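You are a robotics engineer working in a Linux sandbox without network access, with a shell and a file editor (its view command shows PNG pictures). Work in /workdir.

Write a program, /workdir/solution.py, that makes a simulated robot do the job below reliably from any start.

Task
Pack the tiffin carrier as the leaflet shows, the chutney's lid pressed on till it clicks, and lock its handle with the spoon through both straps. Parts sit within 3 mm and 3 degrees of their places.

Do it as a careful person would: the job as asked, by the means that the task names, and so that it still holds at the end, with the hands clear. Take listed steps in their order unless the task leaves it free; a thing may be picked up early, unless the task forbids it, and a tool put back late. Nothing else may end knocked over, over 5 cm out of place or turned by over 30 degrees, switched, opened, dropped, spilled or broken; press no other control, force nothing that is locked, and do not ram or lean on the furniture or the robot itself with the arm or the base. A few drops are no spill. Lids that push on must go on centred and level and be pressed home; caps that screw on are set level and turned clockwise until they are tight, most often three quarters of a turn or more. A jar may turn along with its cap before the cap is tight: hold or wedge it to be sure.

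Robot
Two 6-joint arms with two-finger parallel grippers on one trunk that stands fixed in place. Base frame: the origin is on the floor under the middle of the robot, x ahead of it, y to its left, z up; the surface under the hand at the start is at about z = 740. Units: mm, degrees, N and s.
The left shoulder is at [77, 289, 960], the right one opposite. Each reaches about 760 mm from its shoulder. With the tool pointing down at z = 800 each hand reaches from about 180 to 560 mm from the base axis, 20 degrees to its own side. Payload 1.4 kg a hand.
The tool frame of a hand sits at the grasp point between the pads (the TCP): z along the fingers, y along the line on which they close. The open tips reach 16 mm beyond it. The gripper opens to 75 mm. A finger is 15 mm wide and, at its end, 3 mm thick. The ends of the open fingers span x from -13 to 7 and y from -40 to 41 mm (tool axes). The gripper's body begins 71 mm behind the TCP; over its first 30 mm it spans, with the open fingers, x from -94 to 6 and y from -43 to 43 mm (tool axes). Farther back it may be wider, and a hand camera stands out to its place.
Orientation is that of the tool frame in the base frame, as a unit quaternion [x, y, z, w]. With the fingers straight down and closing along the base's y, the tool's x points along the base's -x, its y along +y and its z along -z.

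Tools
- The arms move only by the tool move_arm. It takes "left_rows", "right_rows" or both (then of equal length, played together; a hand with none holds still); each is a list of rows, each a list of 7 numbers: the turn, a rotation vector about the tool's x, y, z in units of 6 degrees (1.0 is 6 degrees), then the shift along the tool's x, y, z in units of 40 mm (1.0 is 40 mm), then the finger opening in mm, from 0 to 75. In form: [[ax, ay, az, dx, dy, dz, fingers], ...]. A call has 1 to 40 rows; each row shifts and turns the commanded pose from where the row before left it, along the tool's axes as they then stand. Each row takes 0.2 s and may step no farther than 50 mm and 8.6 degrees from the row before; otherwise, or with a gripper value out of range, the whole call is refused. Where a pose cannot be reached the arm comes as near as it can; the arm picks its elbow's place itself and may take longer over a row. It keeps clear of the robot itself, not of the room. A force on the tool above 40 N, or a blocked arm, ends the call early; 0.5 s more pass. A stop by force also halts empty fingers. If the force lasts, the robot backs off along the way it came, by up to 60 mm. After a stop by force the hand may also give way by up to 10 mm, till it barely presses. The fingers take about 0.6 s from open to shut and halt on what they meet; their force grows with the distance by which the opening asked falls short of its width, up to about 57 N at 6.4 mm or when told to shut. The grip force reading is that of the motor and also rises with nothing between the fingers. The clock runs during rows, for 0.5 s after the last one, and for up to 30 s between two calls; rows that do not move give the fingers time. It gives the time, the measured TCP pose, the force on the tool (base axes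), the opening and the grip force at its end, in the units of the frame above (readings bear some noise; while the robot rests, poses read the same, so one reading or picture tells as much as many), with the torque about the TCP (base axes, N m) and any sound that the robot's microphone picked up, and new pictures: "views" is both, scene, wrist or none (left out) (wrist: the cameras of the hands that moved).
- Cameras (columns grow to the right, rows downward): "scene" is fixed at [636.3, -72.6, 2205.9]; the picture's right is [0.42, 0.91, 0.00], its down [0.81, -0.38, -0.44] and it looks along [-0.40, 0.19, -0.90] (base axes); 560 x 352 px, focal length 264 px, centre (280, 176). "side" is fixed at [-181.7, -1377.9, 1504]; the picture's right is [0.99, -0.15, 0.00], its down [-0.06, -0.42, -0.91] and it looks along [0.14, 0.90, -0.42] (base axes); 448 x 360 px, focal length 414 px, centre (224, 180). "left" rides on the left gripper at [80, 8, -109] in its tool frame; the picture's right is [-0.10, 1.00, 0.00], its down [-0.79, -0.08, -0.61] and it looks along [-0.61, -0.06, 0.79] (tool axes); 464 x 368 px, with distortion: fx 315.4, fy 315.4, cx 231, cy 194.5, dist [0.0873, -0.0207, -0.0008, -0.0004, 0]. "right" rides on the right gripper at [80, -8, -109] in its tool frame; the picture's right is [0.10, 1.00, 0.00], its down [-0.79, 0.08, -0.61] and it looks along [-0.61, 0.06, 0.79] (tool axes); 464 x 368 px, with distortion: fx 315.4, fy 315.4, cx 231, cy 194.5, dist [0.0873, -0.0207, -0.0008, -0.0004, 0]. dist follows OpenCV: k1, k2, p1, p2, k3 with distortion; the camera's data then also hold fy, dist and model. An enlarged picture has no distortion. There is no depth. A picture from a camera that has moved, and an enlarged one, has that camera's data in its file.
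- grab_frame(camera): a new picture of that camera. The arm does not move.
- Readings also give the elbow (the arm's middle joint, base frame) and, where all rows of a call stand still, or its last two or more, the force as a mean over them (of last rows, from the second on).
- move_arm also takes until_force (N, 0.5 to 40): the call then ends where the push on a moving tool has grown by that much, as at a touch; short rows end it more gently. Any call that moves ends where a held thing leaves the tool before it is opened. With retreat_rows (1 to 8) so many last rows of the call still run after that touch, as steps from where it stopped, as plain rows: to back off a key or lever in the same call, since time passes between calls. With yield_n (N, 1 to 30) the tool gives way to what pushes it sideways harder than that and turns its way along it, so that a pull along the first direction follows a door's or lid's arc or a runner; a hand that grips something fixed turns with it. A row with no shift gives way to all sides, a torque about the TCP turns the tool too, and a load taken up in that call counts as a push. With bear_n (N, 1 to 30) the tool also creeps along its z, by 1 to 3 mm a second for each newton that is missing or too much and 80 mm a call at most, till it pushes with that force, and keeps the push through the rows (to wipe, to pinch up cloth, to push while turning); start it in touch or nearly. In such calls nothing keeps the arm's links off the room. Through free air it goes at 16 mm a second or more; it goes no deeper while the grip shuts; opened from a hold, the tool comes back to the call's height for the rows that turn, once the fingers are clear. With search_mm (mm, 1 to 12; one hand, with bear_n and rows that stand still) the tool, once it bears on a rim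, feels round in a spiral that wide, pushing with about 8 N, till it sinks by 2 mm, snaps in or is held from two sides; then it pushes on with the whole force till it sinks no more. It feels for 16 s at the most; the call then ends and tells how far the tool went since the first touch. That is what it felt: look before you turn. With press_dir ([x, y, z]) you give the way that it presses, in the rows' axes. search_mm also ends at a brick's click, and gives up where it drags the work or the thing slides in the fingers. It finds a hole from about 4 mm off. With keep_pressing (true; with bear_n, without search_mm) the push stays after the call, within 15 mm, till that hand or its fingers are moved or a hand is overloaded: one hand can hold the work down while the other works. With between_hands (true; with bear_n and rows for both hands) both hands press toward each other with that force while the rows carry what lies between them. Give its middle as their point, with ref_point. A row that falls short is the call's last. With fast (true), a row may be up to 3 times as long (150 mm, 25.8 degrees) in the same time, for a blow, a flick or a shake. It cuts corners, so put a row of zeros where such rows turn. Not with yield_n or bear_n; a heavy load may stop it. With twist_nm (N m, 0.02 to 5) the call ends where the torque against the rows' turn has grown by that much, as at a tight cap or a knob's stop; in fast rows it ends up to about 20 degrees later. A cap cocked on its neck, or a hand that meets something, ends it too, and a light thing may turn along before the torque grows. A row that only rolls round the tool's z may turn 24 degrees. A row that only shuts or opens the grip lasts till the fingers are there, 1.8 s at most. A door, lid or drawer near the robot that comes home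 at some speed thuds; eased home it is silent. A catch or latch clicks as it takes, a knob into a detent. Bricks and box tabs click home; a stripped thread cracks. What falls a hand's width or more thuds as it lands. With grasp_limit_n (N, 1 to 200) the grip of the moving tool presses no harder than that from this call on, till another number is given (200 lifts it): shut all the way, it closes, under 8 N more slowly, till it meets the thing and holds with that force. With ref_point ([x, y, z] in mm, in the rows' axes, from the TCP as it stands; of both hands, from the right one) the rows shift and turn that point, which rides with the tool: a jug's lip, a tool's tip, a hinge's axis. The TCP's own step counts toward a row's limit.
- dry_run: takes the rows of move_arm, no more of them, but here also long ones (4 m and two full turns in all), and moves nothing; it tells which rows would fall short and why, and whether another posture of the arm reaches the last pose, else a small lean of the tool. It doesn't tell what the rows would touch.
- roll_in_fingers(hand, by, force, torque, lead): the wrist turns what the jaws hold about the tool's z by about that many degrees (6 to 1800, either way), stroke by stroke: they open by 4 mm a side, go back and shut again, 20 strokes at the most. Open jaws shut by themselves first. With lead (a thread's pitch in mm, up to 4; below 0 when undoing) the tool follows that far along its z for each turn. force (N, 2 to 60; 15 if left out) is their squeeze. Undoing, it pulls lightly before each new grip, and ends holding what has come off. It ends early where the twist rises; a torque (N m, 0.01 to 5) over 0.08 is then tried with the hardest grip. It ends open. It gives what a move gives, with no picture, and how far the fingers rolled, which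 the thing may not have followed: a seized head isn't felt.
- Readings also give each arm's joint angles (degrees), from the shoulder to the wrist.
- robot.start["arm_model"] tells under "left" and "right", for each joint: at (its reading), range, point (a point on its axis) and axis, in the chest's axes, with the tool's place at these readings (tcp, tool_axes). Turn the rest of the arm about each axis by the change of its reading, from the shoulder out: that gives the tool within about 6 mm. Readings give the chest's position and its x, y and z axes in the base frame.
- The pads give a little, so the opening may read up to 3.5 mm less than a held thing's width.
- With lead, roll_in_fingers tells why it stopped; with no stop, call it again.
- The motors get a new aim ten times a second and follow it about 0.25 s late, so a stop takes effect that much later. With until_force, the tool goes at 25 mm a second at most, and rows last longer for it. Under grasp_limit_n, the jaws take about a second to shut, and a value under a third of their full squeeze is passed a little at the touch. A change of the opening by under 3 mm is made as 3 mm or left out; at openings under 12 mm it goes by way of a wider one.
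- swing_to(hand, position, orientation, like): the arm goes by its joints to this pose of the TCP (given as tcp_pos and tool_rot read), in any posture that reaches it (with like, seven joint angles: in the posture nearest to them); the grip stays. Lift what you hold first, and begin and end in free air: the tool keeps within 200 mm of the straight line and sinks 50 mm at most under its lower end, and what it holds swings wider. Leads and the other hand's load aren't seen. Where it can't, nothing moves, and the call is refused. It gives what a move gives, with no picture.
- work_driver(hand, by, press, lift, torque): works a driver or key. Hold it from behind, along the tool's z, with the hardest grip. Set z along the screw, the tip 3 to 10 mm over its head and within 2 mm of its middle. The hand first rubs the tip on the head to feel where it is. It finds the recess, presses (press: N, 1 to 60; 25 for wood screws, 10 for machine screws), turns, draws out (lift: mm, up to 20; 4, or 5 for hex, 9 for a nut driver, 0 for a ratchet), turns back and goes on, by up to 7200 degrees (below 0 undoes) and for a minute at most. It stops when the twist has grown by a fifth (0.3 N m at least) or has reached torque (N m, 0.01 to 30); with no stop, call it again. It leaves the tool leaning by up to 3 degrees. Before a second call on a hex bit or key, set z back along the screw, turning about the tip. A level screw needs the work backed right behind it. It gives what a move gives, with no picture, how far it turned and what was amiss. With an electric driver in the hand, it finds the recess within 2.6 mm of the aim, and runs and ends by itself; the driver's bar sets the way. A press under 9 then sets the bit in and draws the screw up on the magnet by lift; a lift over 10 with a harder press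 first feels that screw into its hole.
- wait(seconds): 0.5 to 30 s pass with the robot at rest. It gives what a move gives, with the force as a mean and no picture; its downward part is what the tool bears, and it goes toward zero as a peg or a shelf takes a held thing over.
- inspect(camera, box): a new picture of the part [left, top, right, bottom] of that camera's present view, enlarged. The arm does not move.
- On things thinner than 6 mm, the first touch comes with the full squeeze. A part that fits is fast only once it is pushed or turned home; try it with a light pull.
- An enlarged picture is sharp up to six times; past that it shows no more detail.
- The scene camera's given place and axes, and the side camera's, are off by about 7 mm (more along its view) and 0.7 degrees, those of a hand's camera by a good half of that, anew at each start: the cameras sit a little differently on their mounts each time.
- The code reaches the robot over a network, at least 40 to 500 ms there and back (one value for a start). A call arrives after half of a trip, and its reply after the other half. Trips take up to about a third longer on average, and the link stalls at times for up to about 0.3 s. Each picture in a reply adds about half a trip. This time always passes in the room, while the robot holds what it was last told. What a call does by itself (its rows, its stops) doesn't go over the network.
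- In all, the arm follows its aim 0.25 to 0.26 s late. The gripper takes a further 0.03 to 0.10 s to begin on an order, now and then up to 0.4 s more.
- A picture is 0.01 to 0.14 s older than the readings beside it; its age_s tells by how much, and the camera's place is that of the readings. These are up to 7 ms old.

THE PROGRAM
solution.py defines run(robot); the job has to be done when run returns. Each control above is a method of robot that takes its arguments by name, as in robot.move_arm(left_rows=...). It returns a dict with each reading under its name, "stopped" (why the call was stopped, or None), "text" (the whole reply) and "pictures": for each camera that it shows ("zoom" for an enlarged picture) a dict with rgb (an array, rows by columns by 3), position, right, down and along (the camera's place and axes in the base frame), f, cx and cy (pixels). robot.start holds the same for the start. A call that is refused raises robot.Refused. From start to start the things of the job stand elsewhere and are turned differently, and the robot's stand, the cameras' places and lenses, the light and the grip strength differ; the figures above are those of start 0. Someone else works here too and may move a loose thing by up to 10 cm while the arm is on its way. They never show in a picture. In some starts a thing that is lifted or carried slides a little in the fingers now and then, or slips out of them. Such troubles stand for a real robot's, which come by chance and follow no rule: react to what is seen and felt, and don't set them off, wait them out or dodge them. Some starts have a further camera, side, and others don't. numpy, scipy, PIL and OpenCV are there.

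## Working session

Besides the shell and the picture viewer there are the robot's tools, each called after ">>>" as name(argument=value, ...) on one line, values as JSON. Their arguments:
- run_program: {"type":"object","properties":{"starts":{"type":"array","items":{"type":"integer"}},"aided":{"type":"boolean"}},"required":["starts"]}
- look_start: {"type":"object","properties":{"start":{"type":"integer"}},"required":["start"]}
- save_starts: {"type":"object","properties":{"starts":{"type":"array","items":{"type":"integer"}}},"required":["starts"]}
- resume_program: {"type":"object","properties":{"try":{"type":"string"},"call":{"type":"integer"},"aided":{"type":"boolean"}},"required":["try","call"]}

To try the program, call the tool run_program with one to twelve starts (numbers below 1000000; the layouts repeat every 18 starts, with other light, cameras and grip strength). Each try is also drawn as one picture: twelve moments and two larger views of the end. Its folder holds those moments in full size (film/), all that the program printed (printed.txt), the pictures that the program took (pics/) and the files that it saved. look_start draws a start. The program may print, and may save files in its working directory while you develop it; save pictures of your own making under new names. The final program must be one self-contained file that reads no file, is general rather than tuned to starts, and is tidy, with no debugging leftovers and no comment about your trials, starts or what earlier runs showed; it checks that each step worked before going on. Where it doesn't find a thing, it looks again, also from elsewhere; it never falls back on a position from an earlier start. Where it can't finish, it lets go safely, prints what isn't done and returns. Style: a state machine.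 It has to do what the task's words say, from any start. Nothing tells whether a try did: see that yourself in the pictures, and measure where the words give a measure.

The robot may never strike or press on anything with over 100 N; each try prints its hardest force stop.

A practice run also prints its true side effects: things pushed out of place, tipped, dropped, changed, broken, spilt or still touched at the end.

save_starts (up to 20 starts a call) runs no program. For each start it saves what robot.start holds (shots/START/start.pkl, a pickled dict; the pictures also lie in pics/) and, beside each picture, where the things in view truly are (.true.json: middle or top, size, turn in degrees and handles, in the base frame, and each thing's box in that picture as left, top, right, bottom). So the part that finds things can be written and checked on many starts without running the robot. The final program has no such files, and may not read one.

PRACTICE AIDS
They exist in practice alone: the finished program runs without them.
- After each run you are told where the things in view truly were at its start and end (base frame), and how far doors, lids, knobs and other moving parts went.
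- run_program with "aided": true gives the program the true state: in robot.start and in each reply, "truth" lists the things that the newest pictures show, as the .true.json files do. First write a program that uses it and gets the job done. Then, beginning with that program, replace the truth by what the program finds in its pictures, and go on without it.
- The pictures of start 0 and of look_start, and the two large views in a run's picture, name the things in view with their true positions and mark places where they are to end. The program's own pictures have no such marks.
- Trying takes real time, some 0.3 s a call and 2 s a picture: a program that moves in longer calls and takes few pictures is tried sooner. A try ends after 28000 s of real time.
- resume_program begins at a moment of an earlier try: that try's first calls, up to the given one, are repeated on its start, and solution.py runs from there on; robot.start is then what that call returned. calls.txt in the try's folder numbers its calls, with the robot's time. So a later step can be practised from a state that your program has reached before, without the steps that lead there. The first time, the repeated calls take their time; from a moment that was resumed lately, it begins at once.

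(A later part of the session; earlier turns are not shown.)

```bash
cd /workdir && cat src/e_fit.py src/f_calibrate.py src/g_find.py
```

```text
def past_hand(view, margin):
    """Mask of the pixels that the camera's own hand does not cover."""
    mask = np.ones(view.rgb.shape[:2], np.uint8)
    solids = [finger[i:i + 2] for finger in finger_corners(view.width) for i in range(len(FINGER) - 1)]
    for corners in solids + [grid([-94, 9], [-64, 64], [-63, -90])]:
        pixels = view.project(transform(view.hand, corners.reshape(-1, 3)))
        cv2.fillConvexPoly(mask, cv2.convexHull(np.int32(pixels)), 0)
    return cv2.erode(mask, np.ones((2 * margin + 1,) * 2, np.uint8)) > 0


# ----------------------------------------------------------------------------------------------
# Fitting outlines to pictures
# ----------------------------------------------------------------------------------------------

class EdgeProfiles:
    """Edge strength across each visible point of a thing's outline, in some views.

    The unknowns are the thing's shift and turn in some axes and its size, in units of their spread."""

    def __init__(self, shape, at, views, spread, axes, others, reach):
        rows, self.outline = [], []
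        for view in views:
            eye = view.pose[:3, 3]
            points, tangents = shape.outline(transform(inverse(at), eye))
            points, tangents = transform(at, points), tangents @ at[:3, :3].T
            pixels = view.project(points)
            seen = view.shows(pixels, 4)
            seen[seen] = in_sight([Thing(shape, at), *others, *view.screening], points[seen], eye)
            self.outline.append(len(points))
            points, tangents, pixels = points[seen], tangents[seen], pixels[seen]
            ways = unit(view.project(points + 0.1 * tangents) - pixels)
            normals = ways[:, ::-1] * [1, -1]
            by_shift = np.stack([np.sum((view.project(points + 0.1 * e) - pixels) * normals, 1) * 10
                                 for e in np.eye(3)], 1)
            by_turn = np.radians(np.cross(points - axes[:3, 3], by_shift))
            motion = np.c_[by_shift @ axes[:3, :3], by_turn @ axes[:3, :3]] * spread
            growth = np.sum((points - transform(at, shape.middle)) * by_shift, 1) * (0.005 if shape.soft else 0.001)
            rows.append((view, pixels, ways, normals, np.c_[motion, growth]))
        self.motion = np.vstack([row[-1] for row in rows])
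        self.half = int(np.clip(reach * length(self.motion).max(initial=0), 0, 110)) + 8
        across, beside = np.arange(-self.half - 1, self.half + 2), np.arange(-3, 4, 1.5)
        strengths = []
        for view, pixels, ways, normals, _ in rows:
            spots = pixels[:, None] + normals[:, None] * across[:, None]
            colours = np.mean([sample(view.smooth, spots + s * ways[:, None]) for s in beside], axis=0)
            usable = view.shows(spots)
            strengths.append(length(colours[:, 2:] - colours[:, :-2]) * usable[:, 1:-1] / view.grain)
        slope = np.vstack(strengths)
        before, after = np.roll(slope, 1, 1), np.roll(slope, -1, 1)
        self.peaks = np.where((slope > before) & (slope >= after), slope**2 / (slope**2 + 25), 0)
        self.peaks *= (slope > 2.2) * (0.6 + 0.4 * slope / (slope + 15))
        bend = np.minimum(before + after - 2 * slope, -1e-6)
        self.offsets = across[1:-1] + np.clip((before - after) / (2 * bend), -0.5, 0.5)

    def search(self, rng):
        """The unknowns that bring most points near edges, by narrowing down random guesses."""
        guesses, blur = rng.uniform(-2, 2, (2500, 7)), np.inf
        starts = np.arange(len(self.peaks)) * self.peaks.shape[1] + self.half
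        for _ in range(9):
            moves = guesses @ self.motion.T
            blur = np.clip(0.16 * np.median(moves.std(0)), 0.8, blur)
            field = ndimage.gaussian_filter1d(ndimage.maximum_filter1d(self.peaks, 2 * int(blur) + 1), blur)
            scores = field.ravel()[starts + np.clip(np.rint(moves), -self.half, self.half).astype(int)].mean(1)
            best = guesses[np.argsort(-scores * (1 - 0.004 * np.sum(guesses**2, 1)))[:40]]
            parents, first, second = best[rng.integers(0, 40, (3, 700))]
            guesses = np.r_[best, parents + 0.45 * (first - second)]
        return best[0]

    def nearest(self, values, tolerance):
        """For each point its miss of the best edge close by, and that edge's worth."""
        misses = self.offsets - (self.motion @ values)[:, None]
        worth = self.peaks * np.exp(-0.5 * (misses / tolerance) ** 2)
        index = np.arange(len(worth)), worth.argmax(1)
        return misses[index], worth[index]

    def refine(self, values, prior, tolerances):
        for tolerance in tolerances:
            misses, worth = self.nearest(values, tolerance)
            weighted = self.motion.T * worth * min(1, 60 / len(worth))
            self.normal = weighted @ self.motion + np.eye(7)
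            values = values + np.linalg.solve(self.normal, weighted @ misses + prior - values)
        return values


class Fit:
    """A shape's pose in some views, sought within twice the spread (mm and degrees) of a guess.

    support is the share of its visible outline that lies on edges, and doubt is the pose's spread."""

    def __init__(self, shape, guess, views, spread, others=(), axes=None):
        spread = np.maximum(spread, 1e-3)
        axes = pose(at=transform(guess, shape.middle)) if axes is None else axes
        self.pose, self.support, self.doubt, self.seen = guess, 0.0, spread, 0.0
        total, rng = np.zeros(7), np.random.default_rng(0)
        for reach in (3, 0, 0):
            edges = EdgeProfiles(shape, self.pose, views, spread, axes, others, reach)
            self.seen = len(edges.peaks) / np.mean(edges.outline)
            if len(edges.peaks) < 12:
                self.support = 0.0
                return
            values = edges.refine(edges.search(rng) if reach else np.zeros(7), -total, (2, 2, 1.5, 1.5, 1.2, 1.2))
            total[:6] += values[:6]
            twist = values[:6] * spread
            self.pose = axes @ nudged(np.eye(4), twist) @ inverse(axes) @ self.pose
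            axes = axes @ shift(*twist[:3])
            self.support = np.mean(edges.nearest(values, 1.2)[1] > 0.12)
            self.doubt = spread * np.sqrt(np.diag(np.linalg.inv(edges.normal)))[:6]


# ----------------------------------------------------------------------------------------------
# Calibration: the arms' joint errors from features that many pictures share
# ----------------------------------------------------------------------------------------------

def feature_tracks(views):
    """Lists of (view number, picture coordinates), one list for each feature of the room."""
    sift = cv2.SIFT_create(900, contrastThreshold=0.02, enable_precise_upscale=True)
    spots, codes = [], []
    for view in views:
        grey = cv2.cvtColor(view.rgb, cv2.COLOR_RGB2GRAY)
        keys, code = sift.detectAndCompute(grey, past_hand(view, 7).astype(np.uint8))
        spots.append(view.flatten([k.pt for k in keys]) if keys else np.zeros((0, 2)))
        codes.append(np.sqrt(code / code.sum(1, keepdims=True)) if keys else np.zeros((0, 128)))
    links = []
    for i, j in itertools.combinations(range(len(views)), 2):
        unlike = 1 - codes[i] @ codes[j].T
        if min(unlike.shape) < 12:
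            continue
        own, other = np.arange(len(unlike)), unlike.argmin(1)
        best, second = np.partition(unlike, 1, axis=1)[:, :2].T
        own = own[(unlike.argmin(0)[other] == own) & (best < 0.55 * second)]
        if len(own) < 12:
            continue
        _, agree = cv2.findEssentialMat(spots[i][own], spots[j][other[own]], np.eye(3), cv2.RANSAC,
                                        0.99, 0.8 / views[i].focal, 200)
        if agree is not None and agree.sum() >= 10 and agree.mean() > 0.5:
            links += [(best[a], (i, a), (j, other[a])) for a in own[agree.ravel() > 0]]
    track_of = {}
    for _, a, b in sorted(links):
        first, second = (track_of.setdefault(key, dict([key])) for key in (a, b))
        if not first.keys() & second.keys():
            first.update(second)
            track_of.update((key, first) for key in second.items())
    tracks = {id(track): track for track in track_of.values() if len(track) >= 3}
    return [[(i, spots[i][k]) for i, k in track.items()] for track in tracks.values()]


class Calibration:
    """Bundle adjustment of each arm's joint offsets, base error, flex and camera mount."""

    ARM_SPREAD = np.r_[1, 1, 1, 4, 4, 4, 20, 10, 10, 1, 1, 1, 0.25 * FLEX + 1e-3, [4] * 3, [0.4] * 3]
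    VIEW_SPREAD = np.array([0.05, 0.02, 0.02, 0.03, 0.04, 0.04])

    def __init__(self, arms, views):
        self.arms, self.views = arms, views
        self.mounts = [arm.mount for arm in arms]
        self.own = [[i for i, view in enumerate(views) if view.arm is arm] for arm in arms]
        self.spread = np.r_[np.tile(self.ARM_SPREAD, len(arms)), np.tile(self.VIEW_SPREAD, len(views))]
        self.values = np.zeros(len(self.spread))
        self.apply()
        points, seen = [], []
        for track in feature_tracks(views):
            cameras = np.array([views[i].pose for i, _ in track])
            rays = unit(np.array([camera[:3, :3] @ np.r_[flat, 1] for camera, (_, flat) in zip(cameras, track)]))
            point, firmness = nearest_point(cameras[:, :3, 3], rays)
            if firmness > 0.04 and transform(inverse(cameras), point)[:, 2].min() > 80:
                seen += [(i, len(points), *flat) for i, flat in track]
                points.append(point)
        if len(points) < 60:
            raise Setback("the pictures share too few features to calibrate the arms")
        seen = np.array(seen)
        self.points, self.flat = np.array(points), seen[:, 2:]
        self.view_index, self.point_index = seen[:, :2].T.astype(int)

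    def arm_poses(self, number, values, slack):
        """Sets an arm's errors. Gives its cameras, and how far its readings are off near the table,
        where they are right on average: that ties the calibration to the robot's base frame."""
        arm, views = self.arms[number], [self.views[i] for i in self.own[number]]
        arm.offsets, arm.base_error, arm.flex = values[:6], values[6:12], FLEX + values[12:18]
        arm.mount = nudged(np.eye(4), values[18:]) @ self.mounts[number]
        links = arm.link_angles(np.array([v.q for v in views]), np.array([v.play for v in views]) + slack)
        spots = grid([270, 420], arm.sign * np.array([100, 250, 400]), [TABLE_Z + 60])
        off = arm.pose_at(arm.chain.backward(pose(FINGERS_DOWN, spots)))[:, :3, 3] - spots
        return arm.chain.forward(links) @ arm.mount, (off / [8, 8, 2]).ravel()

    def apply(self):
        """Takes on the present values and notes how cameras and base frame move with each."""
        size = len(self.ARM_SPREAD)
        per_arm, per_view = np.split(self.values.copy(), [size * len(self.arms)])
        self.motion = np.zeros((len(self.views), 6, len(self.values)))
        self.normal, self.slope = np.diag(self.spread**-2.0), self.values / self.spread**2
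        for number, (values, own) in enumerate(zip(per_arm.reshape(-1, size), self.own)):
            slack, span = per_view.reshape(-1, 6)[own], slice(size * number, size * (number + 1))
            varied = [self.arm_poses(number, values + 1e-3 * e, slack) for e in np.eye(size)]
            cameras, off = self.arm_poses(number, values, slack)
            self.motion[own, :, span] = 1e3 * np.stack([twist_between(cameras, c) for c, _ in varied], -1)
            tie = 1e3 * np.array([o - off for _, o in varied])
            self.normal[span, span] += tie @ tie.T
            self.slope[span] += tie @ off
            for i, view_slack in zip(own, slack):
                view, first = self.views[i], len(per_arm) + 6 * i
                view.place(view_slack)
                links = view.arm.link_angles(view.q)
                self.motion[i, :, first:first + 6] = view.arm.chain.jacobian(links, view.pose[:3, 3])

    def step(self, tolerance):
        """One robust Gauss-Newton step; returns the misses in pixels before it."""
        vi, pi = self.view_index, self.point_index
        cameras = np.array([view.pose for view in self.views])[vi]
        to_camera, ray = np.swapaxes(cameras[:, :3, :3], 1, 2), self.points[pi] - cameras[:, :3, 3]
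        local = np.einsum("nij,nj->ni", to_camera, ray)
        depth, focal = np.maximum(local[:, 2:], 20), self.views[0].focal
        miss = focal * (local[:, :2] / depth - self.flat)
        weight = (local[:, 2] > 20) / (0.5 * tolerance * (1 + (length(miss) / tolerance) ** 2 / 2))
        by_point = to_camera[:, :2] - (local[:, :2] / depth)[:, :, None] * to_camera[:, 2:]
        by_point *= (focal * weight[:, None] / depth)[:, :, None]
        by_camera = np.concatenate([-by_point, np.radians(by_point @ skew(ray))], 2)

        def summed(index, count, a, b):
            total = np.zeros((count, a.shape[2], b.shape[2]))
            np.add.at(total, index, np.swapaxes(a, 1, 2) @ b)
            return total

        n, m, rest = len(self.views), len(self.points), (miss * weight[:, None])[:, :, None]
        point_inverse = np.linalg.inv(summed(pi, m, by_point, by_point) + 1e-6 * np.eye(3))
        point_slope = summed(pi, m, by_point, rest)
        cross = summed(pi * n + vi, m * n, by_camera, by_point).reshape(m, 6 * n, 3)
        carried = cross @ point_inverse
        normal = -np.tensordot(carried, cross, ([0, 2], [0, 2])).reshape(n, 6, n, 6)
        normal[np.arange(n), :, np.arange(n)] += summed(vi, n, by_camera, by_camera)
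        slope = summed(vi, n, by_camera, rest).ravel() - (carried @ point_slope).sum(0).ravel()
        motion = self.motion.reshape(6 * n, -1)
        change = -np.linalg.solve(motion.T @ normal.reshape(6 * n, -1) @ motion + self.normal,
                                  motion.T @ slope + self.slope)
        self.points -= (point_inverse @ (point_slope + ((motion @ change) @ cross)[:, :, None]))[:, :, 0]
        self.values += change
        self.apply()
        return length(miss)

    def solve(self):
        for tolerance in (60, 40, 30, 20, 10, 10, 5, 5, 3, 2, 1.5, 1, 1, 0.7, 0.7, 0.7):
            misses = self.step(tolerance)
        if np.median(misses) > 0.8:
            raise Setback("the arms' calibration does not fit the pictures")
        return np.median(misses)


# ----------------------------------------------------------------------------------------------
# Finding things: patches of the right colour and size seen from above, then their outlines
# ----------------------------------------------------------------------------------------------

TABLE_TINT = (0, 0, -0.1), (0.09, 0.09, 0.35)
STEEL = (0.16, 0.05, 0.7), (0.09, 0.09, 0.45)
# For each shape: its tint with that tint's spread, and the height on it at which it shows.
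COLOURS = {
    FRAME: (*STEEL, 3), TIN: (*STEEL, 47), LID: (*STEEL, 17), SPOON: (*STEEL, 2),
    HANDLE: ((0.12, 0.07, -0.55), (0.1, 0.1, 0.25), 38), REST: ((0.5, -0.3, -0.3), (0.15, 0.25, 0.45), 3),
    PADDU: ((0.64, -0.52, -0.4), (0.15, 0.22, 0.4), 13), IDLI: ((0.18, 0.04, 0.73), (0.08, 0.08, 0.28), 10),
    LADDU: ((0.41, -1.25, 0.33), (0.15, 0.55, 0.35), 15), CUP: ((-0.12, -0.88, 0.29), (0.08, 0.25, 0.3), 25),
    CAP: ((-0.65, -0.43, 0.46), (0.24, 0.14, 0.3), 11)}
CONTENTS = (CUP, CAP, PADDU, IDLI, LADDU)
ROUND = (TIN, LID, *CONTENTS)
WHOLE_TABLE = np.array([[150, -560], [860, 720]])
CELL = 3.0


def table_colour(views):
    spots = grid(np.arange(250, 650, 10), np.arange(-300, 500, 10), [TABLE_Z])
    pixels = [view.project(spots) for view in views]
    return np.median(np.vstack([sample(view.smooth, p[view.shows(p)]) for view, p in zip(views, pixels)]), axis=0)


def likeness(colour, views, spots):
    """How well what is seen at some spots agrees with a colour, from 0 to 1."""
    tint, spread = colour[:2]
    total, count = np.zeros(len(spots)), np.full(len(spots), 1e-3)
    for view in views:
        forward, _, steepness = unit(view.pose[:3, 3] - spots).T
        past_stand = (spots[:, 0] - STAND_X) * steepness + (STAND_Z - spots[:, 2]) * forward > 0
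        index = np.flatnonzero((steepness > 0.5) & past_stand)
        pixels = view.project(spots[index])
        seen = view.shows(pixels)
        index, weight = index[seen], steepness[index[seen]] ** 4
        total[index] += weight * np.exp(-0.5 * np.sum(((view.tints(pixels[seen]) - tint) / spread) ** 2, 1))
        count[index] += weight
    return total / count


def patches(shape, views, area, z):
    """Poses at which a shape would cover a patch of its colour, with their scores."""
    xs, ys = (np.arange(low, high, CELL) for low, high in np.transpose(area))
    height = COLOURS[shape][2]
    field = likeness(COLOURS[shape], views, grid(xs, ys, [z + height])).reshape(len(xs), -1).astype(np.float32)
    steps = CELL * np.arange(-int(shape.radius / CELL) - 4, int(shape.radius / CELL) + 5)
    cells, disc = grid(steps, steps, [height]), shape in ROUND or shape is FRAME
    yaws, scores = [0] if disc else np.arange(0, 360 if shape is SPOON else 180, 3), []
    for yaw in yaws:
        gaps = length(cells[:, :2]) - shape.radius if disc else shape.distance(cells @ turn(EZ, yaw))
        inside, beside = gaps < 0.5, (gaps > 2) & (gaps < 10)
        kernel = (inside / inside.sum() - beside / beside.sum()).reshape(len(steps), -1)
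        scores.append(cv2.filter2D(field, -1, kernel, borderType=cv2.BORDER_CONSTANT))
    best, turns = np.max(scores, 0), np.argmax(scores, 0)
    peaks = np.argwhere((best == ndimage.maximum_filter(best, 13)) & (best > 0.12))
    return [(best[i, j], upright([xs[i], ys[j], z], yaws[turns[i, j]])) for i, j in peaks]


def best_views(views, thing, count):
    points = transform(thing.pose, thing.shape.skin[::5])
    worth = [view.shows(view.project(points)).mean() ** 2 * unit(view.pose[:3, 3] - thing.middle)[2]
             / length(view.pose[:3, 3] - thing.middle) for view in views]
    return [views[i] for i in np.argsort(worth)[::-1][:count]]


def likely_poses(shape, views, others, area, levels=()):
    """The patches that none of the other things accounts for, the best first."""
    levels = [TABLE_Z + 2, *levels] + [TABLE_Z + 15] * (shape is SPOON)
    free = [(score, guess) for z in levels for score, guess in patches(shape, views, area, z)
            if not any(overlap(Thing(shape, guess), thing) for thing in others)]
    return sorted(free, key=lambda patch: -patch[0])


def find(shape, views, others, count=1, area=WHOLE_TABLE, near=None, levels=()):
    """Up to so many things of a shape that are none of the others, and not far from a place."""
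    rated = []
    for score, guess in likely_poses(shape, views, others, area, levels)[:count + 3]:
        chosen = best_views(views, Thing(shape, guess), 6)
        spread = [3, 3, 2.5, 0, 0, 0 if shape in ROUND else 2]
        if shape is FRAME:
            guess = with_straps(Fit(FRAME_FOOT, guess, chosen, spread).pose, chosen)
        fit = Fit(shape, guess, chosen, spread, others)
        far = 0 if near is None else np.clip((length(fit.pose[:3, 3] - near) - 480) / 150, 0, 0.4)
        merit = fit.support + score - far
        if fit.support > 0.75 and fit.seen > 0.4 and merit > 1.17:
            rated.append((merit + fit.support, Thing(shape, fit.pose)))
    things = []
    for _, thing in sorted(rated, key=lambda item: -item[0]):
        if not any(overlap(thing, other) for other in things):
            things.append(thing)
    return things[:count]


def overlap(thing, other):
    fits_in = other.shape in (TIN, LID, FRAME) and thing.shape in CONTENTS
    if fits_in or {thing.shape, other.shape} == {SPOON, REST}:
        return False
    return min(other.distance(thing.pose[:3, 3]), thing.distance(other.pose[:3, 3])) < 8


def with_straps(foot, views):
    """The pose of the frame, given that of its round foot: turned so that its straps lie on edges."""
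    def on_edges(at):
        return EdgeProfiles(STRAP_EDGES, at, views, np.zeros(6), at, (), 0).nearest(np.zeros(7), 2.5)[1].sum()

    return max((foot @ upright([0, 0, 0], yaw) for yaw in range(0, 180, 2)), key=on_edges)


def find_carrier(rim_height, views, others, area):
    """The pose of the frame, from the ring of edges that the uppermost rim on it makes."""
    xs, ys = (np.arange(low, high, 1.5) for low, high in np.transpose(area))
    spots, field = grid(xs, ys, [TABLE_Z + rim_height]), 0
    for view in views:
        slope = np.sqrt(sum(np.sum(d**2, -1) for d in np.gradient(view.smooth, axis=(0, 1)))) / view.grain
        field += sample(np.float32(slope**2 / (slope**2 + 9)), view.project(spots)) * view.shows(view.project(spots))
    ring = np.float32(np.abs(1.5 * np.hypot(*np.ogrid[-45:46, -45:46]) - 59) < 2)
    scores = cv2.filter2D(np.float32(field).reshape(len(xs), -1), -1, ring - ring.mean(), borderType=cv2.BORDER_CONSTANT)
    peaks = np.flatnonzero(scores == ndimage.maximum_filter(scores, 13))
    for x, y, _ in spots[peaks[np.argsort(-scores.flat[peaks])[:8]]]:
        stack = Thing(Shape("stack", rings=[(0, 58, 0, rim_height)]), shift(x, y, TABLE_Z))
        if not any(overlap(stack, other) for other in others):
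            fit = Fit(FRAME, with_straps(stack.pose, views), views, [2, 2, 1, 0, 0, 2], [stack, *others])
            if fit.support > 0.75 and fit.seen > 0.3:
                return fit.pose
    return None


def levelling(things):
    """The small correction of the calibrated frame that puts the things' feet on the table."""
    feet = np.array([thing.pose[:3, 3] for thing in things if not thing.shape.soft and thing.shape is not SPOON])
    middle = feet.mean(0)
    spots = feet[:, :2] - middle[:2]
    slope = np.linalg.solve(spots.T @ spots + 60**2 * np.eye(2), spots.T @ feet[:, 2])
    return pose(from_rotvec(np.degrees([-slope[1], slope[0], 0])), [*middle[:2], TABLE_Z]) @ shift(*-middle)


def find_leaflet(points, rng):
    """The leaflet's stand, from the features that lie in a plane leaning away from the robot."""
    points = points[np.all((points > [500, -600, TABLE_Z + 5]) & (points < [1200, 600, 1100]), axis=1)]
    a, b, c = points[rng.integers(0, len(points), (3, 300))]
    normals = unit(np.cross(b - a, c - a))
    inside = np.abs(np.einsum("nij,nj->ni", points - a[:, None], normals)) < 3
    sheet = points[inside[np.argmax(inside.sum(1) * (np.abs(normals[:, 0]) > 0.3))]]
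    normal = np.linalg.svd(sheet - sheet.mean(0), full_matrices=False)[2][2]
    normal = normal * np.sign(normal[2])
    across = unit(np.cross(EZ, normal))
    at = pose(np.c_[across, np.cross(normal, across), normal], sheet.mean(0))
    low, high = np.percentile(transform(inverse(at), sheet), [0.5, 99.5], axis=0)
    return Thing(Shape("leaflet", boxes=[[low - [35, 80, 60], high + [35, 35, 0]]]), at)


def bare_spots(views, things):
    """Spots where nothing but known things stands, with the radius that is flat there."""
    xs, ys = (np.arange(low, high, 5) for low, high in WHOLE_TABLE.T)
    spots = grid(xs, ys, [TABLE_Z])
    steel = [thing for thing in things if thing.shape in (TIN, LID, HANDLE, CUP, CAP)]
    bare = (likeness(TABLE_TINT, views, spots) > 0.4) | (gap_to(steel, spots, 20) < 15)
    bare = ndimage.median_filter(bare.reshape(len(xs), -1), 3)
    radii = 5 * ndimage.distance_transform_edt(np.pad(bare, 1))[1:-1, 1:-1]
    table = np.c_[spots, radii.ravel()].reshape(len(xs), -1, 4)[::4, ::4].reshape(-1, 4)
    spots = np.vstack([table] + [[*thing.pose[:3, 3], 32] for thing in things if thing.shape.soft])
    return spots[:, :3], spots[:, 3]
```

```bash
cd /workdir && cat src/h_room.py src/i_plan.py
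```

```text
# ----------------------------------------------------------------------------------------------
# The room: clearances, routes and viewpoints
# ----------------------------------------------------------------------------------------------

LIFT = 55 * EZ
FROM_ABOVE, FROM_BESIDE = 0.8, 0.4   # sines of the angles at which a camera looks down
PARKED = np.array([-25.0, -10, 90, 60, 90, 0])
UNSURVEYED = Shape("unsurveyed space", boxes=[[(150, -900, 900), (900, 900, 915)], [(650, -900, 900), (660, 900, 1030)],
                                              [(300, 660, 900), (900, 900, 990)]])
NEIGHBOURS = Shape("things beside the job", boxes=[[(330, 5, 0), (1200, 900, 100)], [(330, 80, 0), (1200, 900, 250)]])
ROOM_FOR_HAND = Shape("hand", boxes=[[(-105, -70, -170), (120, 70, -45)], [(-70, -60, -45), (20, 60, 25)]])


class Room:
    """What is known to stand on the table, and how the arms get past it."""

    def __init__(self, arms):
        self.arms, self.things, self.frame, self.bare = arms, [], None, None
        self.fixtures = [STAND, Thing(UNSURVEYED, np.eye(4))]
        self.floor = UNSURVEYED.boxes[0][1, 2]
        self.rng = np.random.default_rng(0)

    def other(self, arm):
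        return self.arms[arm is self.arms[0]]

    def on_carrier(self, at):
        return length((at - self.frame.pose)[:2, 3]) < 55

    def way_off(self, shape, at):
        """The straight move that frees a thing from where it sits."""
        if not self.on_carrier(at):
            return LIFT
        if shape is SPOON:
            return (180 - (at - self.frame.pose)[:3, 3] @ at[:3, 0]) * at[:3, 0]
        if shape in (TIN, LID, HANDLE):
            return (self.frame.pose[2, 3] + FRAME.top + 12 - at[2, 3]) * EZ
        return 35 * EZ if shape is CAP else LIFT

    def loads(self):
        """The things in the hands, where they now are."""
        for arm in self.arms:
            if arm.held:
                arm.held.pose = arm.pose @ arm.grasp
        return [arm.held for arm in self.arms if arm.held]

    def body_of(self, arm, hand=ROOM_FOR_HAND):
        """An arm as things that are in the other one's way."""
        joints = arm.chain.frames(arm.q)[1]
        links = Shape("arm", rods=[[a, b, 55] for a, b in itertools.pairwise(joints[:4])],
                      balls=[[p, (70, 70, 70)] for p in joints[2:5]])
        held = [Thing(arm.held.shape, arm.pose @ arm.grasp)] if arm.held else []
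        return [Thing(links, np.eye(4)), Thing(hand, arm.pose), *held]

    def screening(self, arm):
        """The parts of the robot that may be in the way of an arm's camera."""
        return [STAND, *self.body_of(self.other(arm), Hand(self.other(arm).width))[:2]]

    def clearance(self, tools, opening, without=None, held=None, most=12):
        """How far the hand at these poses, with a thing held in its frame, stays from the things."""
        things = [thing for thing in self.things if thing is not without]
        skin = np.vstack([np.zeros((0, 3))] + [thing.skin for thing in things])
        gaps = gap_to(things, transform(tools, finger_corners(opening)[:, :3].reshape(-1, 3)), most).min(1)
        for first in range(0, len(tools), 100):
            local = transform(inverse(tools[first:first + 100]), skin)
            i, j = np.nonzero(np.all(np.abs(local - [8, 0, -92]) < np.add([102, 64, 108], most), axis=-1))
            np.minimum.at(gaps, first + i, Hand(opening).distance(local[i, j]))
            if held and things:
                gaps[first:first + 100] = np.minimum(gaps[first:first + 100], gap_to([held], local, most).min(1))
        return gaps

    def elbow_room(self, arm, q, opening, held=None, most=40):
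        """How far the arm in these postures stays from the fixtures, the other arm and its own shoulder,
        and how far its forearm stays from the things."""
        tools, joints, _ = arm.chain.frames(arm.link_angles(q))
        load = [transform(held.pose, held.shape.skin[::3])] if held else []
        points = transform(tools, np.vstack([hand_points(opening), *load]))
        motor = 1.6 * joints[:, 4:5] - 0.6 * transform(tools, [WRIST])
        forearm = np.concatenate([np.linspace(joints[:, 2], joints[:, 3], 7, axis=1), motor], 1)
        own = np.concatenate([joints[:, :1] - 20 * EZ, np.linspace(joints[:, 1], joints[:, 2], 7, axis=1)], 1)
        around_it = self.fixtures + self.body_of(self.other(arm))
        return np.min([gap_to(around_it, points, most).min(1),
                       gap_to(around_it + self.things, forearm, most + 42).min(1) - 42,
                       length(points[:, :, None] - own[:, None]).min((1, 2)) - 45], axis=0)

    def leeway(self, arm, q, most=40):
        """How far the arm in these postures, as it now is, stays from everything."""
        opening, tools = max(arm.width, arm.opening), arm.pose_at(q)
        held = arm.held and Thing(arm.held.shape, arm.grasp)
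        points = np.vstack([hand_points(opening), *([transform(held.pose, held.shape.skin)] if held else [])])
        return np.min([self.elbow_room(arm, q, opening, held, most), self.clearance(tools, opening, None, held, most),
                       transform(tools, points)[..., 2].min(1) - self.floor], axis=0)

    def postures(self, arm, count):
        """Random postures with the hand over the table."""
        q = self.rng.uniform([-45, -50, 45, -75, 25, -105], [95, 70, 160, 80, 155, 105], (count, 6))
        tools = arm.chain.forward(q)
        x, y, z = tools[:, :3, 3].T
        return q[(x > 190) & (np.abs(y) < 620) & (z > 955) & (z < 1200) & (tools[:, 2, 2] < 0.3)]

    def risks(self, arm, q):
        """Weights of postures, so that things are carried low and well inside the table's edges."""
        spots = arm.chain.forward(q)[:, :3, 3]
        return 1 + bool(arm.held) * (edge_risk(spots) + np.maximum(0, spots[:, 2] - 800) / 100)

    def route(self, arm, goal):
        """The shortest way to a posture, of some random ones, that keeps well clear of everything."""
        ends = np.array([arm.q, goal])
        raised = [[q] + [r for r in arm.joints_for(pose(at=np.outer([50, 110], EZ)) @ arm.pose_at(q))
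                         if arm.chain.margin(r) > 0] + [q - [0, 12, 0, 0, 0, 0]] for q in ends]
        routes = [[a, b] for a in raised[0] for b in raised[1]]
        for a, b in routes * 14:
            via = (a + b) / 2 + self.rng.normal(size=6) * self.rng.uniform(0, 1) * [25, 20, 20, 15, 10, 20]
            via[1] -= self.rng.uniform(0, 25)
            if arm.chain.margin(via) > 0:
                routes.append([a, via, b])
        paths = [joint_path([ends[0], *vias, goal], 2.5) for vias in routes]
        lengths = [length(np.diff(path, axis=0) * [1, 1, 0.7, 0.4, 0.4, 0.2]) @ self.risks(arm, path[1:]) for path in paths]
        at_ends = self.leeway(arm, ends) - 1.5
        for wanted, most_tilt in ((30, 14), (16, 25)):
            for i in np.argsort(lengths):
                tools = arm.pose_at(paths[i])
                if arm.held and arm.held.shape is CUP and tilt_of(tools @ arm.grasp).max() > most_tilt:
                    continue
                gone = np.abs(paths[i][:, None] - ends).max(-1)
                needed = np.minimum(wanted, (at_ends + 0.5 * gone).min(1))
                if all(np.all(self.leeway(arm, paths[i][k::4]) >= needed[k::4]) for k in range(4)):
                    return [q for q in routes[i] if np.abs(q - ends).max(1).min() > 0] + [goal]
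        raise Setback("no free way for the %s arm" % arm.side)

    def travel(self, arm, goal):
        if np.abs(goal - arm.q).max() > 1:
            arm.swing(*self.route(arm, goal), step=3 if arm.held else 5)

    def park(self):
        for arm in self.arms:
            if not arm.held:
                self.travel(arm, PARKED)

    def viewpoint(self, arm, points, eyes, steepness):
        """A posture, and its worth, from which the camera sees points well and not as from other eyes."""
        middle, count = points.mean(0), 4000
        nearest = np.clip(3.4 * length(points - middle).max(), 200, 360)
        ways = unit(self.rng.normal(size=(count, 3)) + 1.6 * steepness * EZ)
        ranges = nearest + self.rng.exponential(70, count)
        sideways = unit(np.cross(ways, self.rng.normal(size=(count, 3))))
        rots = np.stack([sideways, np.cross(sideways, ways), -ways], -1) @ turn(EX, -15)
        cameras = pose(rots, middle + ranges[:, None] * ways)
        q = arm.joints_for(cameras @ inverse(arm.mount), rounds=3)
        worth = -ranges / 400 - 3 * (ways[:, 2] - steepness) ** 2 - np.abs(q - arm.q).max(1) / 400
        for eye in eyes:
            worth -= 1.5 * np.clip(ways @ unit(eye - middle), 0, 1) ** 4
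        index = np.flatnonzero(arm.chain.margin(q) > 3)
        index = index[np.argsort(-worth[index])[:400]]
        index = index[self.leeway(arm, q[index]) > 25][:40] if len(index) else index
        if not len(index):
            return None, -np.inf
        hiding, some = self.things + self.loads() + self.screening(arm), thinned(points, 40)
        seen = [in_sight(hiding, some, camera[:3, 3]) & in_picture(camera, some) for camera in cameras[index]]
        worth = worth[index] + 3 * np.mean(seen, axis=1)
        return q[index[worth.argmax()]], worth.max()

    def sighting(self, arm, tool, points):
        """A posture with the hand close to a pose, and turned like it, whose camera sees some points."""
        steps = np.arange(-140, 141, 28)
        offsets = grid(steps, steps, [0, 35, 70, 120])
        tools, points = pose(at=offsets) @ tool, thinned(points, 40)
        local, eye = transform(inverse(tools), points), arm.mount[:3, 3]
        x, y, z = np.moveaxis(transform(inverse(arm.mount), local), -1, 0)
        seen = (np.abs(x) < 0.68 * z) & (y > -0.56 * z) & (y < 0.3 * z)
        for reach in range(80, 150, 4):
            seen[seen] = Hand(arm.width).distance(eye + reach * unit(local[seen] - eye)) > 2
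        if arm.held:
            seen[seen] = in_sight([Thing(arm.held.shape, arm.grasp)], local[seen], eye)
        worth = np.minimum(seen.mean(1), 0.85) - length(offsets) / 450
        q = arm.joints_for(tools)
        index = np.flatnonzero(arm.chain.margin(q) > 1)
        index = index[np.argsort(-worth[index])[:120]]
        index = index[self.leeway(arm, q[index]) > 14]
        if not len(index):
            raise Setback("the %s hand cannot get a view there" % arm.side)
        return q[index[0]]

    def look(self, arm, points):
        view = arm.look_at(points)
        view.screening = self.screening(arm)
        return view

    def views_of(self, points, *steepnesses):
        """Pictures of some points from different sides, taken by whichever hands are empty."""
        views = []
        for _ in range(len(steepnesses) + 3):
            eyes, steepness = [view.pose[:3, 3] for view in views], steepnesses[len(views)]
            options = [(*self.viewpoint(arm, points, eyes, steepness), arm) for arm in self.arms if not arm.held]
            q, _, arm = max(options, key=lambda option: option[1])
            if q is not None:
                with suppress(Setback):
                    self.travel(arm, q)
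                    views.append(self.look(arm, points))
            if len(views) == len(steepnesses):
                return views
        raise Setback("no hand can get a view")

    def tour(self, with_leaflet):
        """Pictures of the whole table."""
        views = []
        for arm in self.arms:
            self.park()
            for q in [] if arm.held else self.survey_postures(arm, with_leaflet):
                with suppress(Setback):
                    self.travel(arm, q)
                    views.append(arm.look())
        self.park()
        return views

    def survey_postures(self, arm, with_leaflet):
        """Postures from which the camera sees the arm's side of the table a few times over, and
        others, as unlike as can be, from which it sees the print of the leaflet behind the things."""
        q = self.postures(arm, 16000)
        q = q[self.leeway(arm, q) > 35]
        cameras = arm.pose_at(q) @ arm.mount
        table = grid(np.arange(170, 790, 40), arm.sign * np.arange(-80, 680, 40), [TABLE_Z])
        ways = table - cameras[:, None, :3, 3]
        worth = in_picture(cameras, table) * unit(ways)[..., 2] ** 2 / np.maximum(length(ways), 330) ** 2
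        worth /= worth.max(0) + 1e-12
        chosen, seen = [], np.zeros(len(table))
        for _ in range(13):
            chosen.append(np.argmax(np.sqrt(worth) @ (seen + 0.15) ** -2))
            seen += worth[chosen[-1]]
        backdrop = grid([800], np.arange(-150, 351, 50), [820, 880, 940])
        facing = np.flatnonzero(in_picture(cameras, backdrop).mean(1) > 0.6)
        for _ in range(12 * with_leaflet):
            unlike = length(((q[facing, None] - q[chosen[12:]]) / q[facing].std(0))).min(1)
            chosen.append(facing[unlike.argmax()])
        tour = [arm.q]
        while chosen:
            tour.append(q[chosen.pop(np.abs(q[chosen] - tour[-1]).max(1).argmin())])
        return tour[1:]


def edge_risk(spots):
    """Grows toward the table's near edges, over which a thing could roll."""
    return np.maximum(0, np.maximum(290 - spots[:, 0], -230 - spots[:, 1])) / 25


def in_picture(cameras, points):
    """Whether hand cameras at these poses show the points beyond their open fingers."""
    x, y, z = np.moveaxis(transform(inverse(cameras), points), -1, 0)
    return (y > -0.56 * z) & (np.abs(x) < 0.67 * z) & ((y < -0.15 * z) | (np.abs(x) < 0.22 * z) & (y < 0.3 * z))


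# ----------------------------------------------------------------------------------------------
# Planning how a thing is taken up and put down
# ----------------------------------------------------------------------------------------------

class Grip:
    """The ways in which a shape can be held: the hand's poses on it, each with a cost.

    The point of the thing lies between the pads at a spot: x and z in the hand's axes. The openings
    are the thing's width and those on the way in and out. slack is how far the thing may lie off
    its pose in the hand's axes. The fingers stay above the floor."""

    def __init__(self, point, spot, openings, force, slack, headings=(0,), rolls=(0,), roll_cost=1.0, floor=0.5):
        self.width, self.approach, self.release = openings
        self.force, self.slack = force, slack
        angles = grid(headings, np.arange(-25, 46, 5), rolls)
        grasps = pose(hand_rotation(*angles.T), point) @ shift(-spot[0], 0, -spot[1])
        costs = ((angles[:, 1] - 10) / 45) ** 2 + roll_cost * (angles[:, 2] / 20) ** 2
        free = transform(grasps, finger_corners(self.approach).reshape(-1, 3))[..., 2].min(1) > floor
        self.grasps, self.costs = grasps[free], costs[free]

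    def holds(self, width):
        return max(1, self.width - 8.3) < width < self.width + 2.5


BY_WALL, ACROSS, AS_BALL = (1.2, 0.3, 1.2, 0.5, 1, 0), (1, 0.4, 1, 0.5, 1.5, 0), (1.2, 0.5, 1.2, 0, 0, 0)
GRIPS = {
    TIN: Grip((0, 58.6, 39), (-3.6, 7), (2.8, 24, 13), 200, BY_WALL, headings=(0, 180)),
    LID: Grip((0, 58.6, 13.5), (-1.6, 12), (2.8, 24, 13), 200, BY_WALL, headings=(0, 180)),
    PADDU: Grip((0, 0, 13), (-1.5, 11), (40, 51, 42), 2, AS_BALL, rolls=np.arange(-15, 16, 5)),
    IDLI: Grip((0, 0, 10), (-1.5, 11), (46, 56, 48), 2, AS_BALL, rolls=np.arange(-8, 9, 4), roll_cost=6),
    LADDU: Grip((0, 0, 15), (-2, 10), (34, 46, 36.5), 2, AS_BALL, rolls=np.arange(-15, 16, 5)),
    CUP: Grip((0, 0, 20), (-3.2, 8), (44, 58, 51), 15, ACROSS),
    CAP: Grip((0, 0, 8), (-1.4, 12.5), (48, 62, 55), 12, ACROSS),
    HANDLE: Grip((0, 0, 38), (-4, 6), (18, 40, 32), 200, (1, 0.3, 1, 1.5, 1, 0.4), rolls=np.arange(-60, 61, 10), roll_cost=0.15),
    SPOON: Grip((100.5, 0, 2), (-2, 11), (28, 44, 38), 200, (1, 0.3, 1, 2, 2, 2), headings=(0, 180),
                rolls=np.arange(-20, 21, 5), floor=-12),
}
NO_WAY = -99.0
MOST_BRUSH = 1.8   # how far a finger may push a loose thing aside, where there is no better way


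class Move(NamedTuple):
    """A thing's way to a place. The hand's poses lead from free air to the thing and to the place."""
    arm: Arm
    thing: Thing
    opening: float
    grasp: np.ndarray
    to_thing: list
    to_place: list
    merit: float


def turned(shape, at, step):
    """The poses in which a shape would look the same."""
    yaws = np.arange(0, 360, step if shape in ROUND else 360 if shape is SPOON else 180)
    return at @ upright(np.zeros(3), yaws)


class Planner:
    """Chooses arm, grasp and heading so that the hand is within reach and clear at both ends."""

    def __init__(self, room):
        self.room = room

    def merits(self, arm, tools, opening, back, without):
        """How good poses of the hand are, from 0 downward."""
        flat, merits = tools.reshape(-1, 4, 4), np.full(tools.shape[:-2], NO_WAY)
        q = arm.joints_for(np.array([flat, shift(*back) @ flat]), rounds=2)
        margins = arm.chain.margin(q).min(0)
        index = np.flatnonzero(margins > 0.5)
        if len(index):
            bulk = hand_points(opening)
            lowest = transform(flat[index], bulk[bulk[:, 2] < -30])[..., 2].min(1) - TABLE_Z
            gaps = np.min([self.room.clearance(flat[index], opening, without), lowest - 10,
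                           self.room.elbow_room(arm, q[0, index], opening) - 15], axis=0)
            merits.flat[index] = np.where(gaps > -MOST_BRUSH, -12 * np.exp(-gaps / 2.5) - 3 * np.exp(-margins[index] / 2), NO_WAY)
        return merits

    def way_out(self, arm, tool, opening, first, without, held=None):
        """Poses that lead from free air to a pose of the hand, ending with a first step backward."""
        raised = shift(*first) @ tool
        needed = min(4.5, self.room.clearance(tool[None], opening, without)[0] - 0.7)
        if self.room.clearance(pose(at=np.outer(np.linspace(0, 1, 13), first)) @ tool, opening, without).min() < needed:
            return None
        homeward = unit((arm.chain.points[0] - tool[:3, 3]) * [1, 1, 0])
        for way in (EZ, -tool[:3, 2], unit(EZ + 0.5 * homeward), unit(EZ + tool[:3, 0]), unit(EZ + 2 * homeward)):
            tools = pose(at=np.outer(np.arange(0, 180, 6), way)) @ raised
            gaps = self.room.clearance(tools, opening, without, held, 20)
            q = arm.joints_for(tools)
            passable = (gaps > needed) & (arm.chain.margin(q) > 0) & (self.room.elbow_room(arm, q, opening, held) > 12)
            free = np.flatnonzero(np.logical_and.accumulate(passable) & (gaps > 16))
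            if len(free):
                return [tools[free[0]]] * bool(free[0]) + [raised, tool]
        return None

    def way_to(self, arm, tools, costs, opening, back, without=None):
        """The merit of the best of some poses of the hand, and the way there, if any."""
        merits = self.merits(arm, tools, opening, back, without) - costs
        held = arm.held and Thing(arm.held.shape, arm.grasp)
        for i in np.argsort(-merits, axis=None)[:30]:
            way = merits.flat[i] > NO_WAY and self.way_out(arm, tools.reshape(-1, 4, 4)[i], opening, back, without, held)
            if way:
                return merits.flat[i], way
        return NO_WAY, None

    def onward(self, arm, place):
        """A way to a place for the thing in a hand, held as it is."""
        shape = arm.held.shape
        tools = turned(shape, place, 5) @ inverse(arm.grasp)
        return self.way_to(arm, tools, 0, GRIPS[shape].release, self.room.way_off(shape, place))[1]

    def pressing(self, thing):
        """An arm and a way that bring a corner of the shut fingertips onto the middle of a thing's top."""
        angles = grid(np.arange(0, 360, 10), np.arange(-20, 31, 5))
        corners = np.outer(np.sign(angles[:, 1]), 5 * EX) + FINGER[0, 0] * EZ
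        tools = pose(hand_rotation(*angles.T), transform(thing.pose, thing.shape.top * EZ)) @ pose(at=-corners)
        options = [(*self.way_to(arm, tools, (angles[:, 1] / 20) ** 2, 0, 30 * EZ, thing), arm) for arm in self.room.arms]
        _, way, arm = max(options, key=lambda option: option[0])
        if not way:
            raise Setback("no hand can press on the %s" % thing.shape.name)
        return arm, way

    def placings(self, arm, things, place, back):
        """Merits and poses of the hand with one of the things at a place, by grasp and heading."""
        grip, gone = GRIPS[things[0].shape], things[0] if len(things) == 1 else None
        tools = turned(things[0].shape, place, 5) @ grip.grasps[:, None]
        return self.merits(arm, tools, grip.release, back, gone) - grip.costs[:, None], tools

    def takings(self, arm, thing, at, wanted, opening):
        """Merits and poses of the hand on a thing that stands somewhere, for the wanted grasps."""
        tools = turned(thing.shape, at, 10) @ GRIPS[thing.shape].grasps[:, None]
        merits = np.full(tools.shape[:2], NO_WAY)
        merits[wanted] = self.merits(arm, tools[wanted], opening, 60 * EZ, thing)
        return merits, tools

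    def move(self, arm, thing, placings, back, snug):
        """The best way for an arm to bring a thing to its place, if any. Snug fingers open no wider than they must."""
        grip, (placing, at_place) = GRIPS[thing.shape], placings
        opening = grip.release if snug else grip.approach
        taking, at_thing = self.takings(arm, thing, thing.pose, placing.max(1) > NO_WAY, opening + 4 * (not snug))
        for _ in range(40):
            totals = taking.max(1) + placing.max(1)
            i = totals.argmax()
            if totals[i] <= NO_WAY:
                break
            j, k = taking[i].argmax(), placing[i].argmax()
            backward = self.room.way_off(thing.shape, thing.pose) if snug else 65 * unit(EZ - 2 * at_thing[i, j, :3, 2])
            held = Thing(thing.shape, inverse(grip.grasps[i]))
            to_thing = self.way_out(arm, at_thing[i, j], opening, backward, thing, held if snug else None)
            to_place = self.way_out(arm, at_place[i, k], grip.release, back, thing, held)
            if to_thing and to_place:
                return Move(arm, thing, opening, grip.grasps[i], to_thing, to_place, totals[i] - 3 * snug)
            (placing if to_thing else taking)[i, k if to_thing else j] = NO_WAY
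        return None

    def best_move(self, things, placings, back):
        moves, roomy = [], max(merits.max() for merits, _ in placings.values()) - 5
        for snug in (True,) if self.room.on_carrier(things[0].pose) else (False, True):
            moves += filter(None, [self.move(arm, thing, options, back, snug) for arm, options in placings.items() for thing in things])
            if any(move.merit > roomy for move in moves):
                break
        return max(moves, key=lambda move: move.merit, default=None)

    def plan(self, things, place, may_relay):
        """A move of one of the things to the place or, where that is much better, to a bare spot
        from which a hand can take it there. Also tells which of the two it is."""
        back = self.room.way_off(things[0].shape, place)
        placings = {arm: self.placings(arm, things, place, back) for arm in self.room.arms}
        direct = self.best_move(things, placings, back)
        best, to_beat = direct, direct.merit + 2 if direct else NO_WAY
        if not may_relay or max(merits.max() for merits, _ in placings.values()) <= to_beat:
            return direct, True
        second = max(placings, key=lambda arm: placings[arm][0].max())
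        onward = placings[second][0].max(1)
        for spot in self.relay_spots(things, second):
            taking = self.takings(second, things[0], spot, onward > onward.max() - 2, GRIPS[things[0].shape].approach + 4)[0]
            rest = (taking.max(1) + onward).max()
            if rest > to_beat:
                move = self.best_move(things, {arm: self.placings(arm, things, spot, LIFT) for arm in placings}, LIFT)
                if move and move.merit + rest > to_beat:
                    best, to_beat = move, move.merit + rest + 1
        return best, best is direct

    def relay_spots(self, things, second):
        """Bare spots that lie well for the arm nearest to the things and for a second arm."""
        shape, (spots, flat) = things[0].shape, self.room.bare
        first = min(self.room.arms, key=lambda arm: min(length(t.middle - arm.chain.points[0]) for t in things))
        room = np.minimum(flat + 12, gap_to(self.room.things, spots + 8 * EZ, 200)) - shape.radius
        reaches = [length((spots - arm.chain.points[0])[:, :2]) for arm in (first, second)]
        costs = np.abs(reaches[0] - 400) ** 2 + 1.5 * np.abs(reaches[1] - 360) ** 2 - 200 * np.minimum(room, 60)
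        costs[(room < 18) | (edge_risk(spots) > 2)] = np.inf
        for _ in range(10):
            if np.isfinite(costs.min()):
                spot = spots[costs.argmin()]
                costs[length(spots - spot) < 55] = np.inf
                for yaw in [0] if shape in ROUND else range(0, 360 if shape is SPOON else 180, 45):
                    yield upright(spot, yaw)
```

```bash
cd /workdir && cat src/j_hands.py
```

```text
# ----------------------------------------------------------------------------------------------
# Taking things up and putting them down, by the sight of the hand that does it
# ----------------------------------------------------------------------------------------------

class Lost(Setback):
    """A thing is not where it was."""

    def __init__(self, thing):
        super().__init__("the %s is not where it was" % thing.shape.name)
        self.thing = thing


def grazing(eye, point):
    """Whether an eye is too low over a point to tell how far away it is."""
    return unit(eye - point)[2] < 0.56


def refit(room, thing, views, spread, axes=None, original=None, scales=(1, 3), least=0.72):
    """Measures a thing's pose anew, close to where it is thought to be. False if it is hidden."""
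    others, fits = [other for other in room.things + room.loads() if other not in (thing, original)], []
    for scale in scales:
        fits.append(Fit(thing.shape, thing.pose, views, scale * np.array(spread), others, axes))
        if fits[0].seen < 0.11:
            return False
        if fits[-1].support > 0.85:
            break
    fit = fits[np.argmax([fit.support * (fit.seen >= 0.11) - 0.05 * i for i, fit in enumerate(fits)])]
    if fit.support < least:
        raise Lost(thing)
    eye = views[0].pose[:3, 3]
    unsure = unit(eye - thing.middle) * (len(views) == 1 and not spread[3] and grazing(eye, thing.middle))
    thing.pose = shift(*unsure * (unsure @ (thing.pose - fit.pose)[:3, 3])) @ fit.pose
    return True


def enter(room, arm, way):
    """Brings the hand through free air to the first of some poses and then along the others."""
    room.travel(arm, arm.joints_for(way[0]))
    arm.way_back = way[:1]
    for tool in way[1:]:
        arm.glide(tool)
        arm.way_back.append(tool)


def leave(arm):
    """Takes the hand back into free air by the way it came."""
    if arm.way_back:
        with arm.yielding():
            ease(arm, arm.way_back[-1], 30, within=2.5, tries=1)
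    while arm.way_back:
        arm.glide(arm.way_back.pop(), step=10)


def take(room, move):
    arm, thing, grip = move.arm, move.thing, GRIPS[move.thing.shape]
    *way, tool = move.to_thing
    arm.fingers(move.opening)
    enter(room, arm, way)
    planned, back = thing.pose, unit((way[-1] - tool)[:3, 3])
    spread = [2.5, 2.5, 0.7, 0, 0, 0 if thing.shape in ROUND else 1.5]
    for distance in (30, 0):
        refit(room, thing, [arm.look_at(thing.skin)], spread)
        goal = thing.pose @ inverse(planned) @ tool
        if length((goal - tool)[:3, 3]) > 7:
            raise Setback("the %s has moved" % thing.shape.name)
        arm.way_back[-1] = thing.pose @ inverse(planned) @ way[-1]
        if distance:
            arm.creep(shift(*distance * back) @ goal, 40, 1.1)
    with arm.yielding():
        if not ease(arm, goal, 16, within=1.1, tries=4):
            raise Lost(thing)
    arm.fingers(grip.width - 9, grip.force)
    if not grip.holds(arm.width):
        arm.fingers(move.opening)
        raise Lost(thing)
    arm.held, arm.grasp = thing, inverse(move.grasp)
    room.things.remove(thing)
    if not room.on_carrier(thing.pose):
        arm.glide(shift(z=15) @ arm.pose, step=5)
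    leave(arm)
    look_in_hand(room, arm)


def look_in_hand(room, arm, scales=(1, 3)):
    """Measures how the held thing lies between the pads, along which it may slide and turn."""
    shape = arm.held.shape
    squeezed = [[middle, (radii[0], arm.width / 2 + 0.4, radii[2])] for middle, radii in shape.balls]
    thing = Thing(Shape(shape.name, balls=squeezed, soft=True) if shape.soft else shape, arm.pose @ arm.grasp)
    view = arm.look_at(thing.skin)
    refit(room, thing, [view], GRIPS[shape].slack, view.hand, arm.held, scales)
    arm.grasp = inverse(view.hand) @ thing.pose


def hand_for(arm, place, planned):
    """The hand's pose that puts the held thing at a place, turned as planned as far as it may be."""
    shape, as_planned = arm.held.shape, planned @ arm.grasp
    if shape.soft:
        return shift(*transform(place, shape.middle) - transform(as_planned, shape.middle)) @ planned
    alike = turned_like(place, as_planned)
    if shape not in ROUND:
        alike = place @ upright(np.zeros(3), 180.0 * (place[:3, 0] @ as_planned[:3, 0] < 0))
    return alike @ inverse(arm.grasp)


def ease(arm, goal, stride, point=(0, 0, 0), within=1.2, tries=2):
    """Moves straight to a pose, stride by stride. False if something bars the way."""
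    start = arm.pose
    travel = (goal - start)[:3, 3]
    way = unit(travel)
    for share in np.linspace(1, 0, int(length(travel) / stride) + 2)[1:]:
        stop = shift(*-share * travel) @ goal
        arm.glide(stop, step=5)
        arm.settle(stop, within, point, tries=tries)
        short = (transform(stop, point) - transform(arm.pose, point)) @ way
        if short > 3.5:
            break
    return short <= 3.5
```

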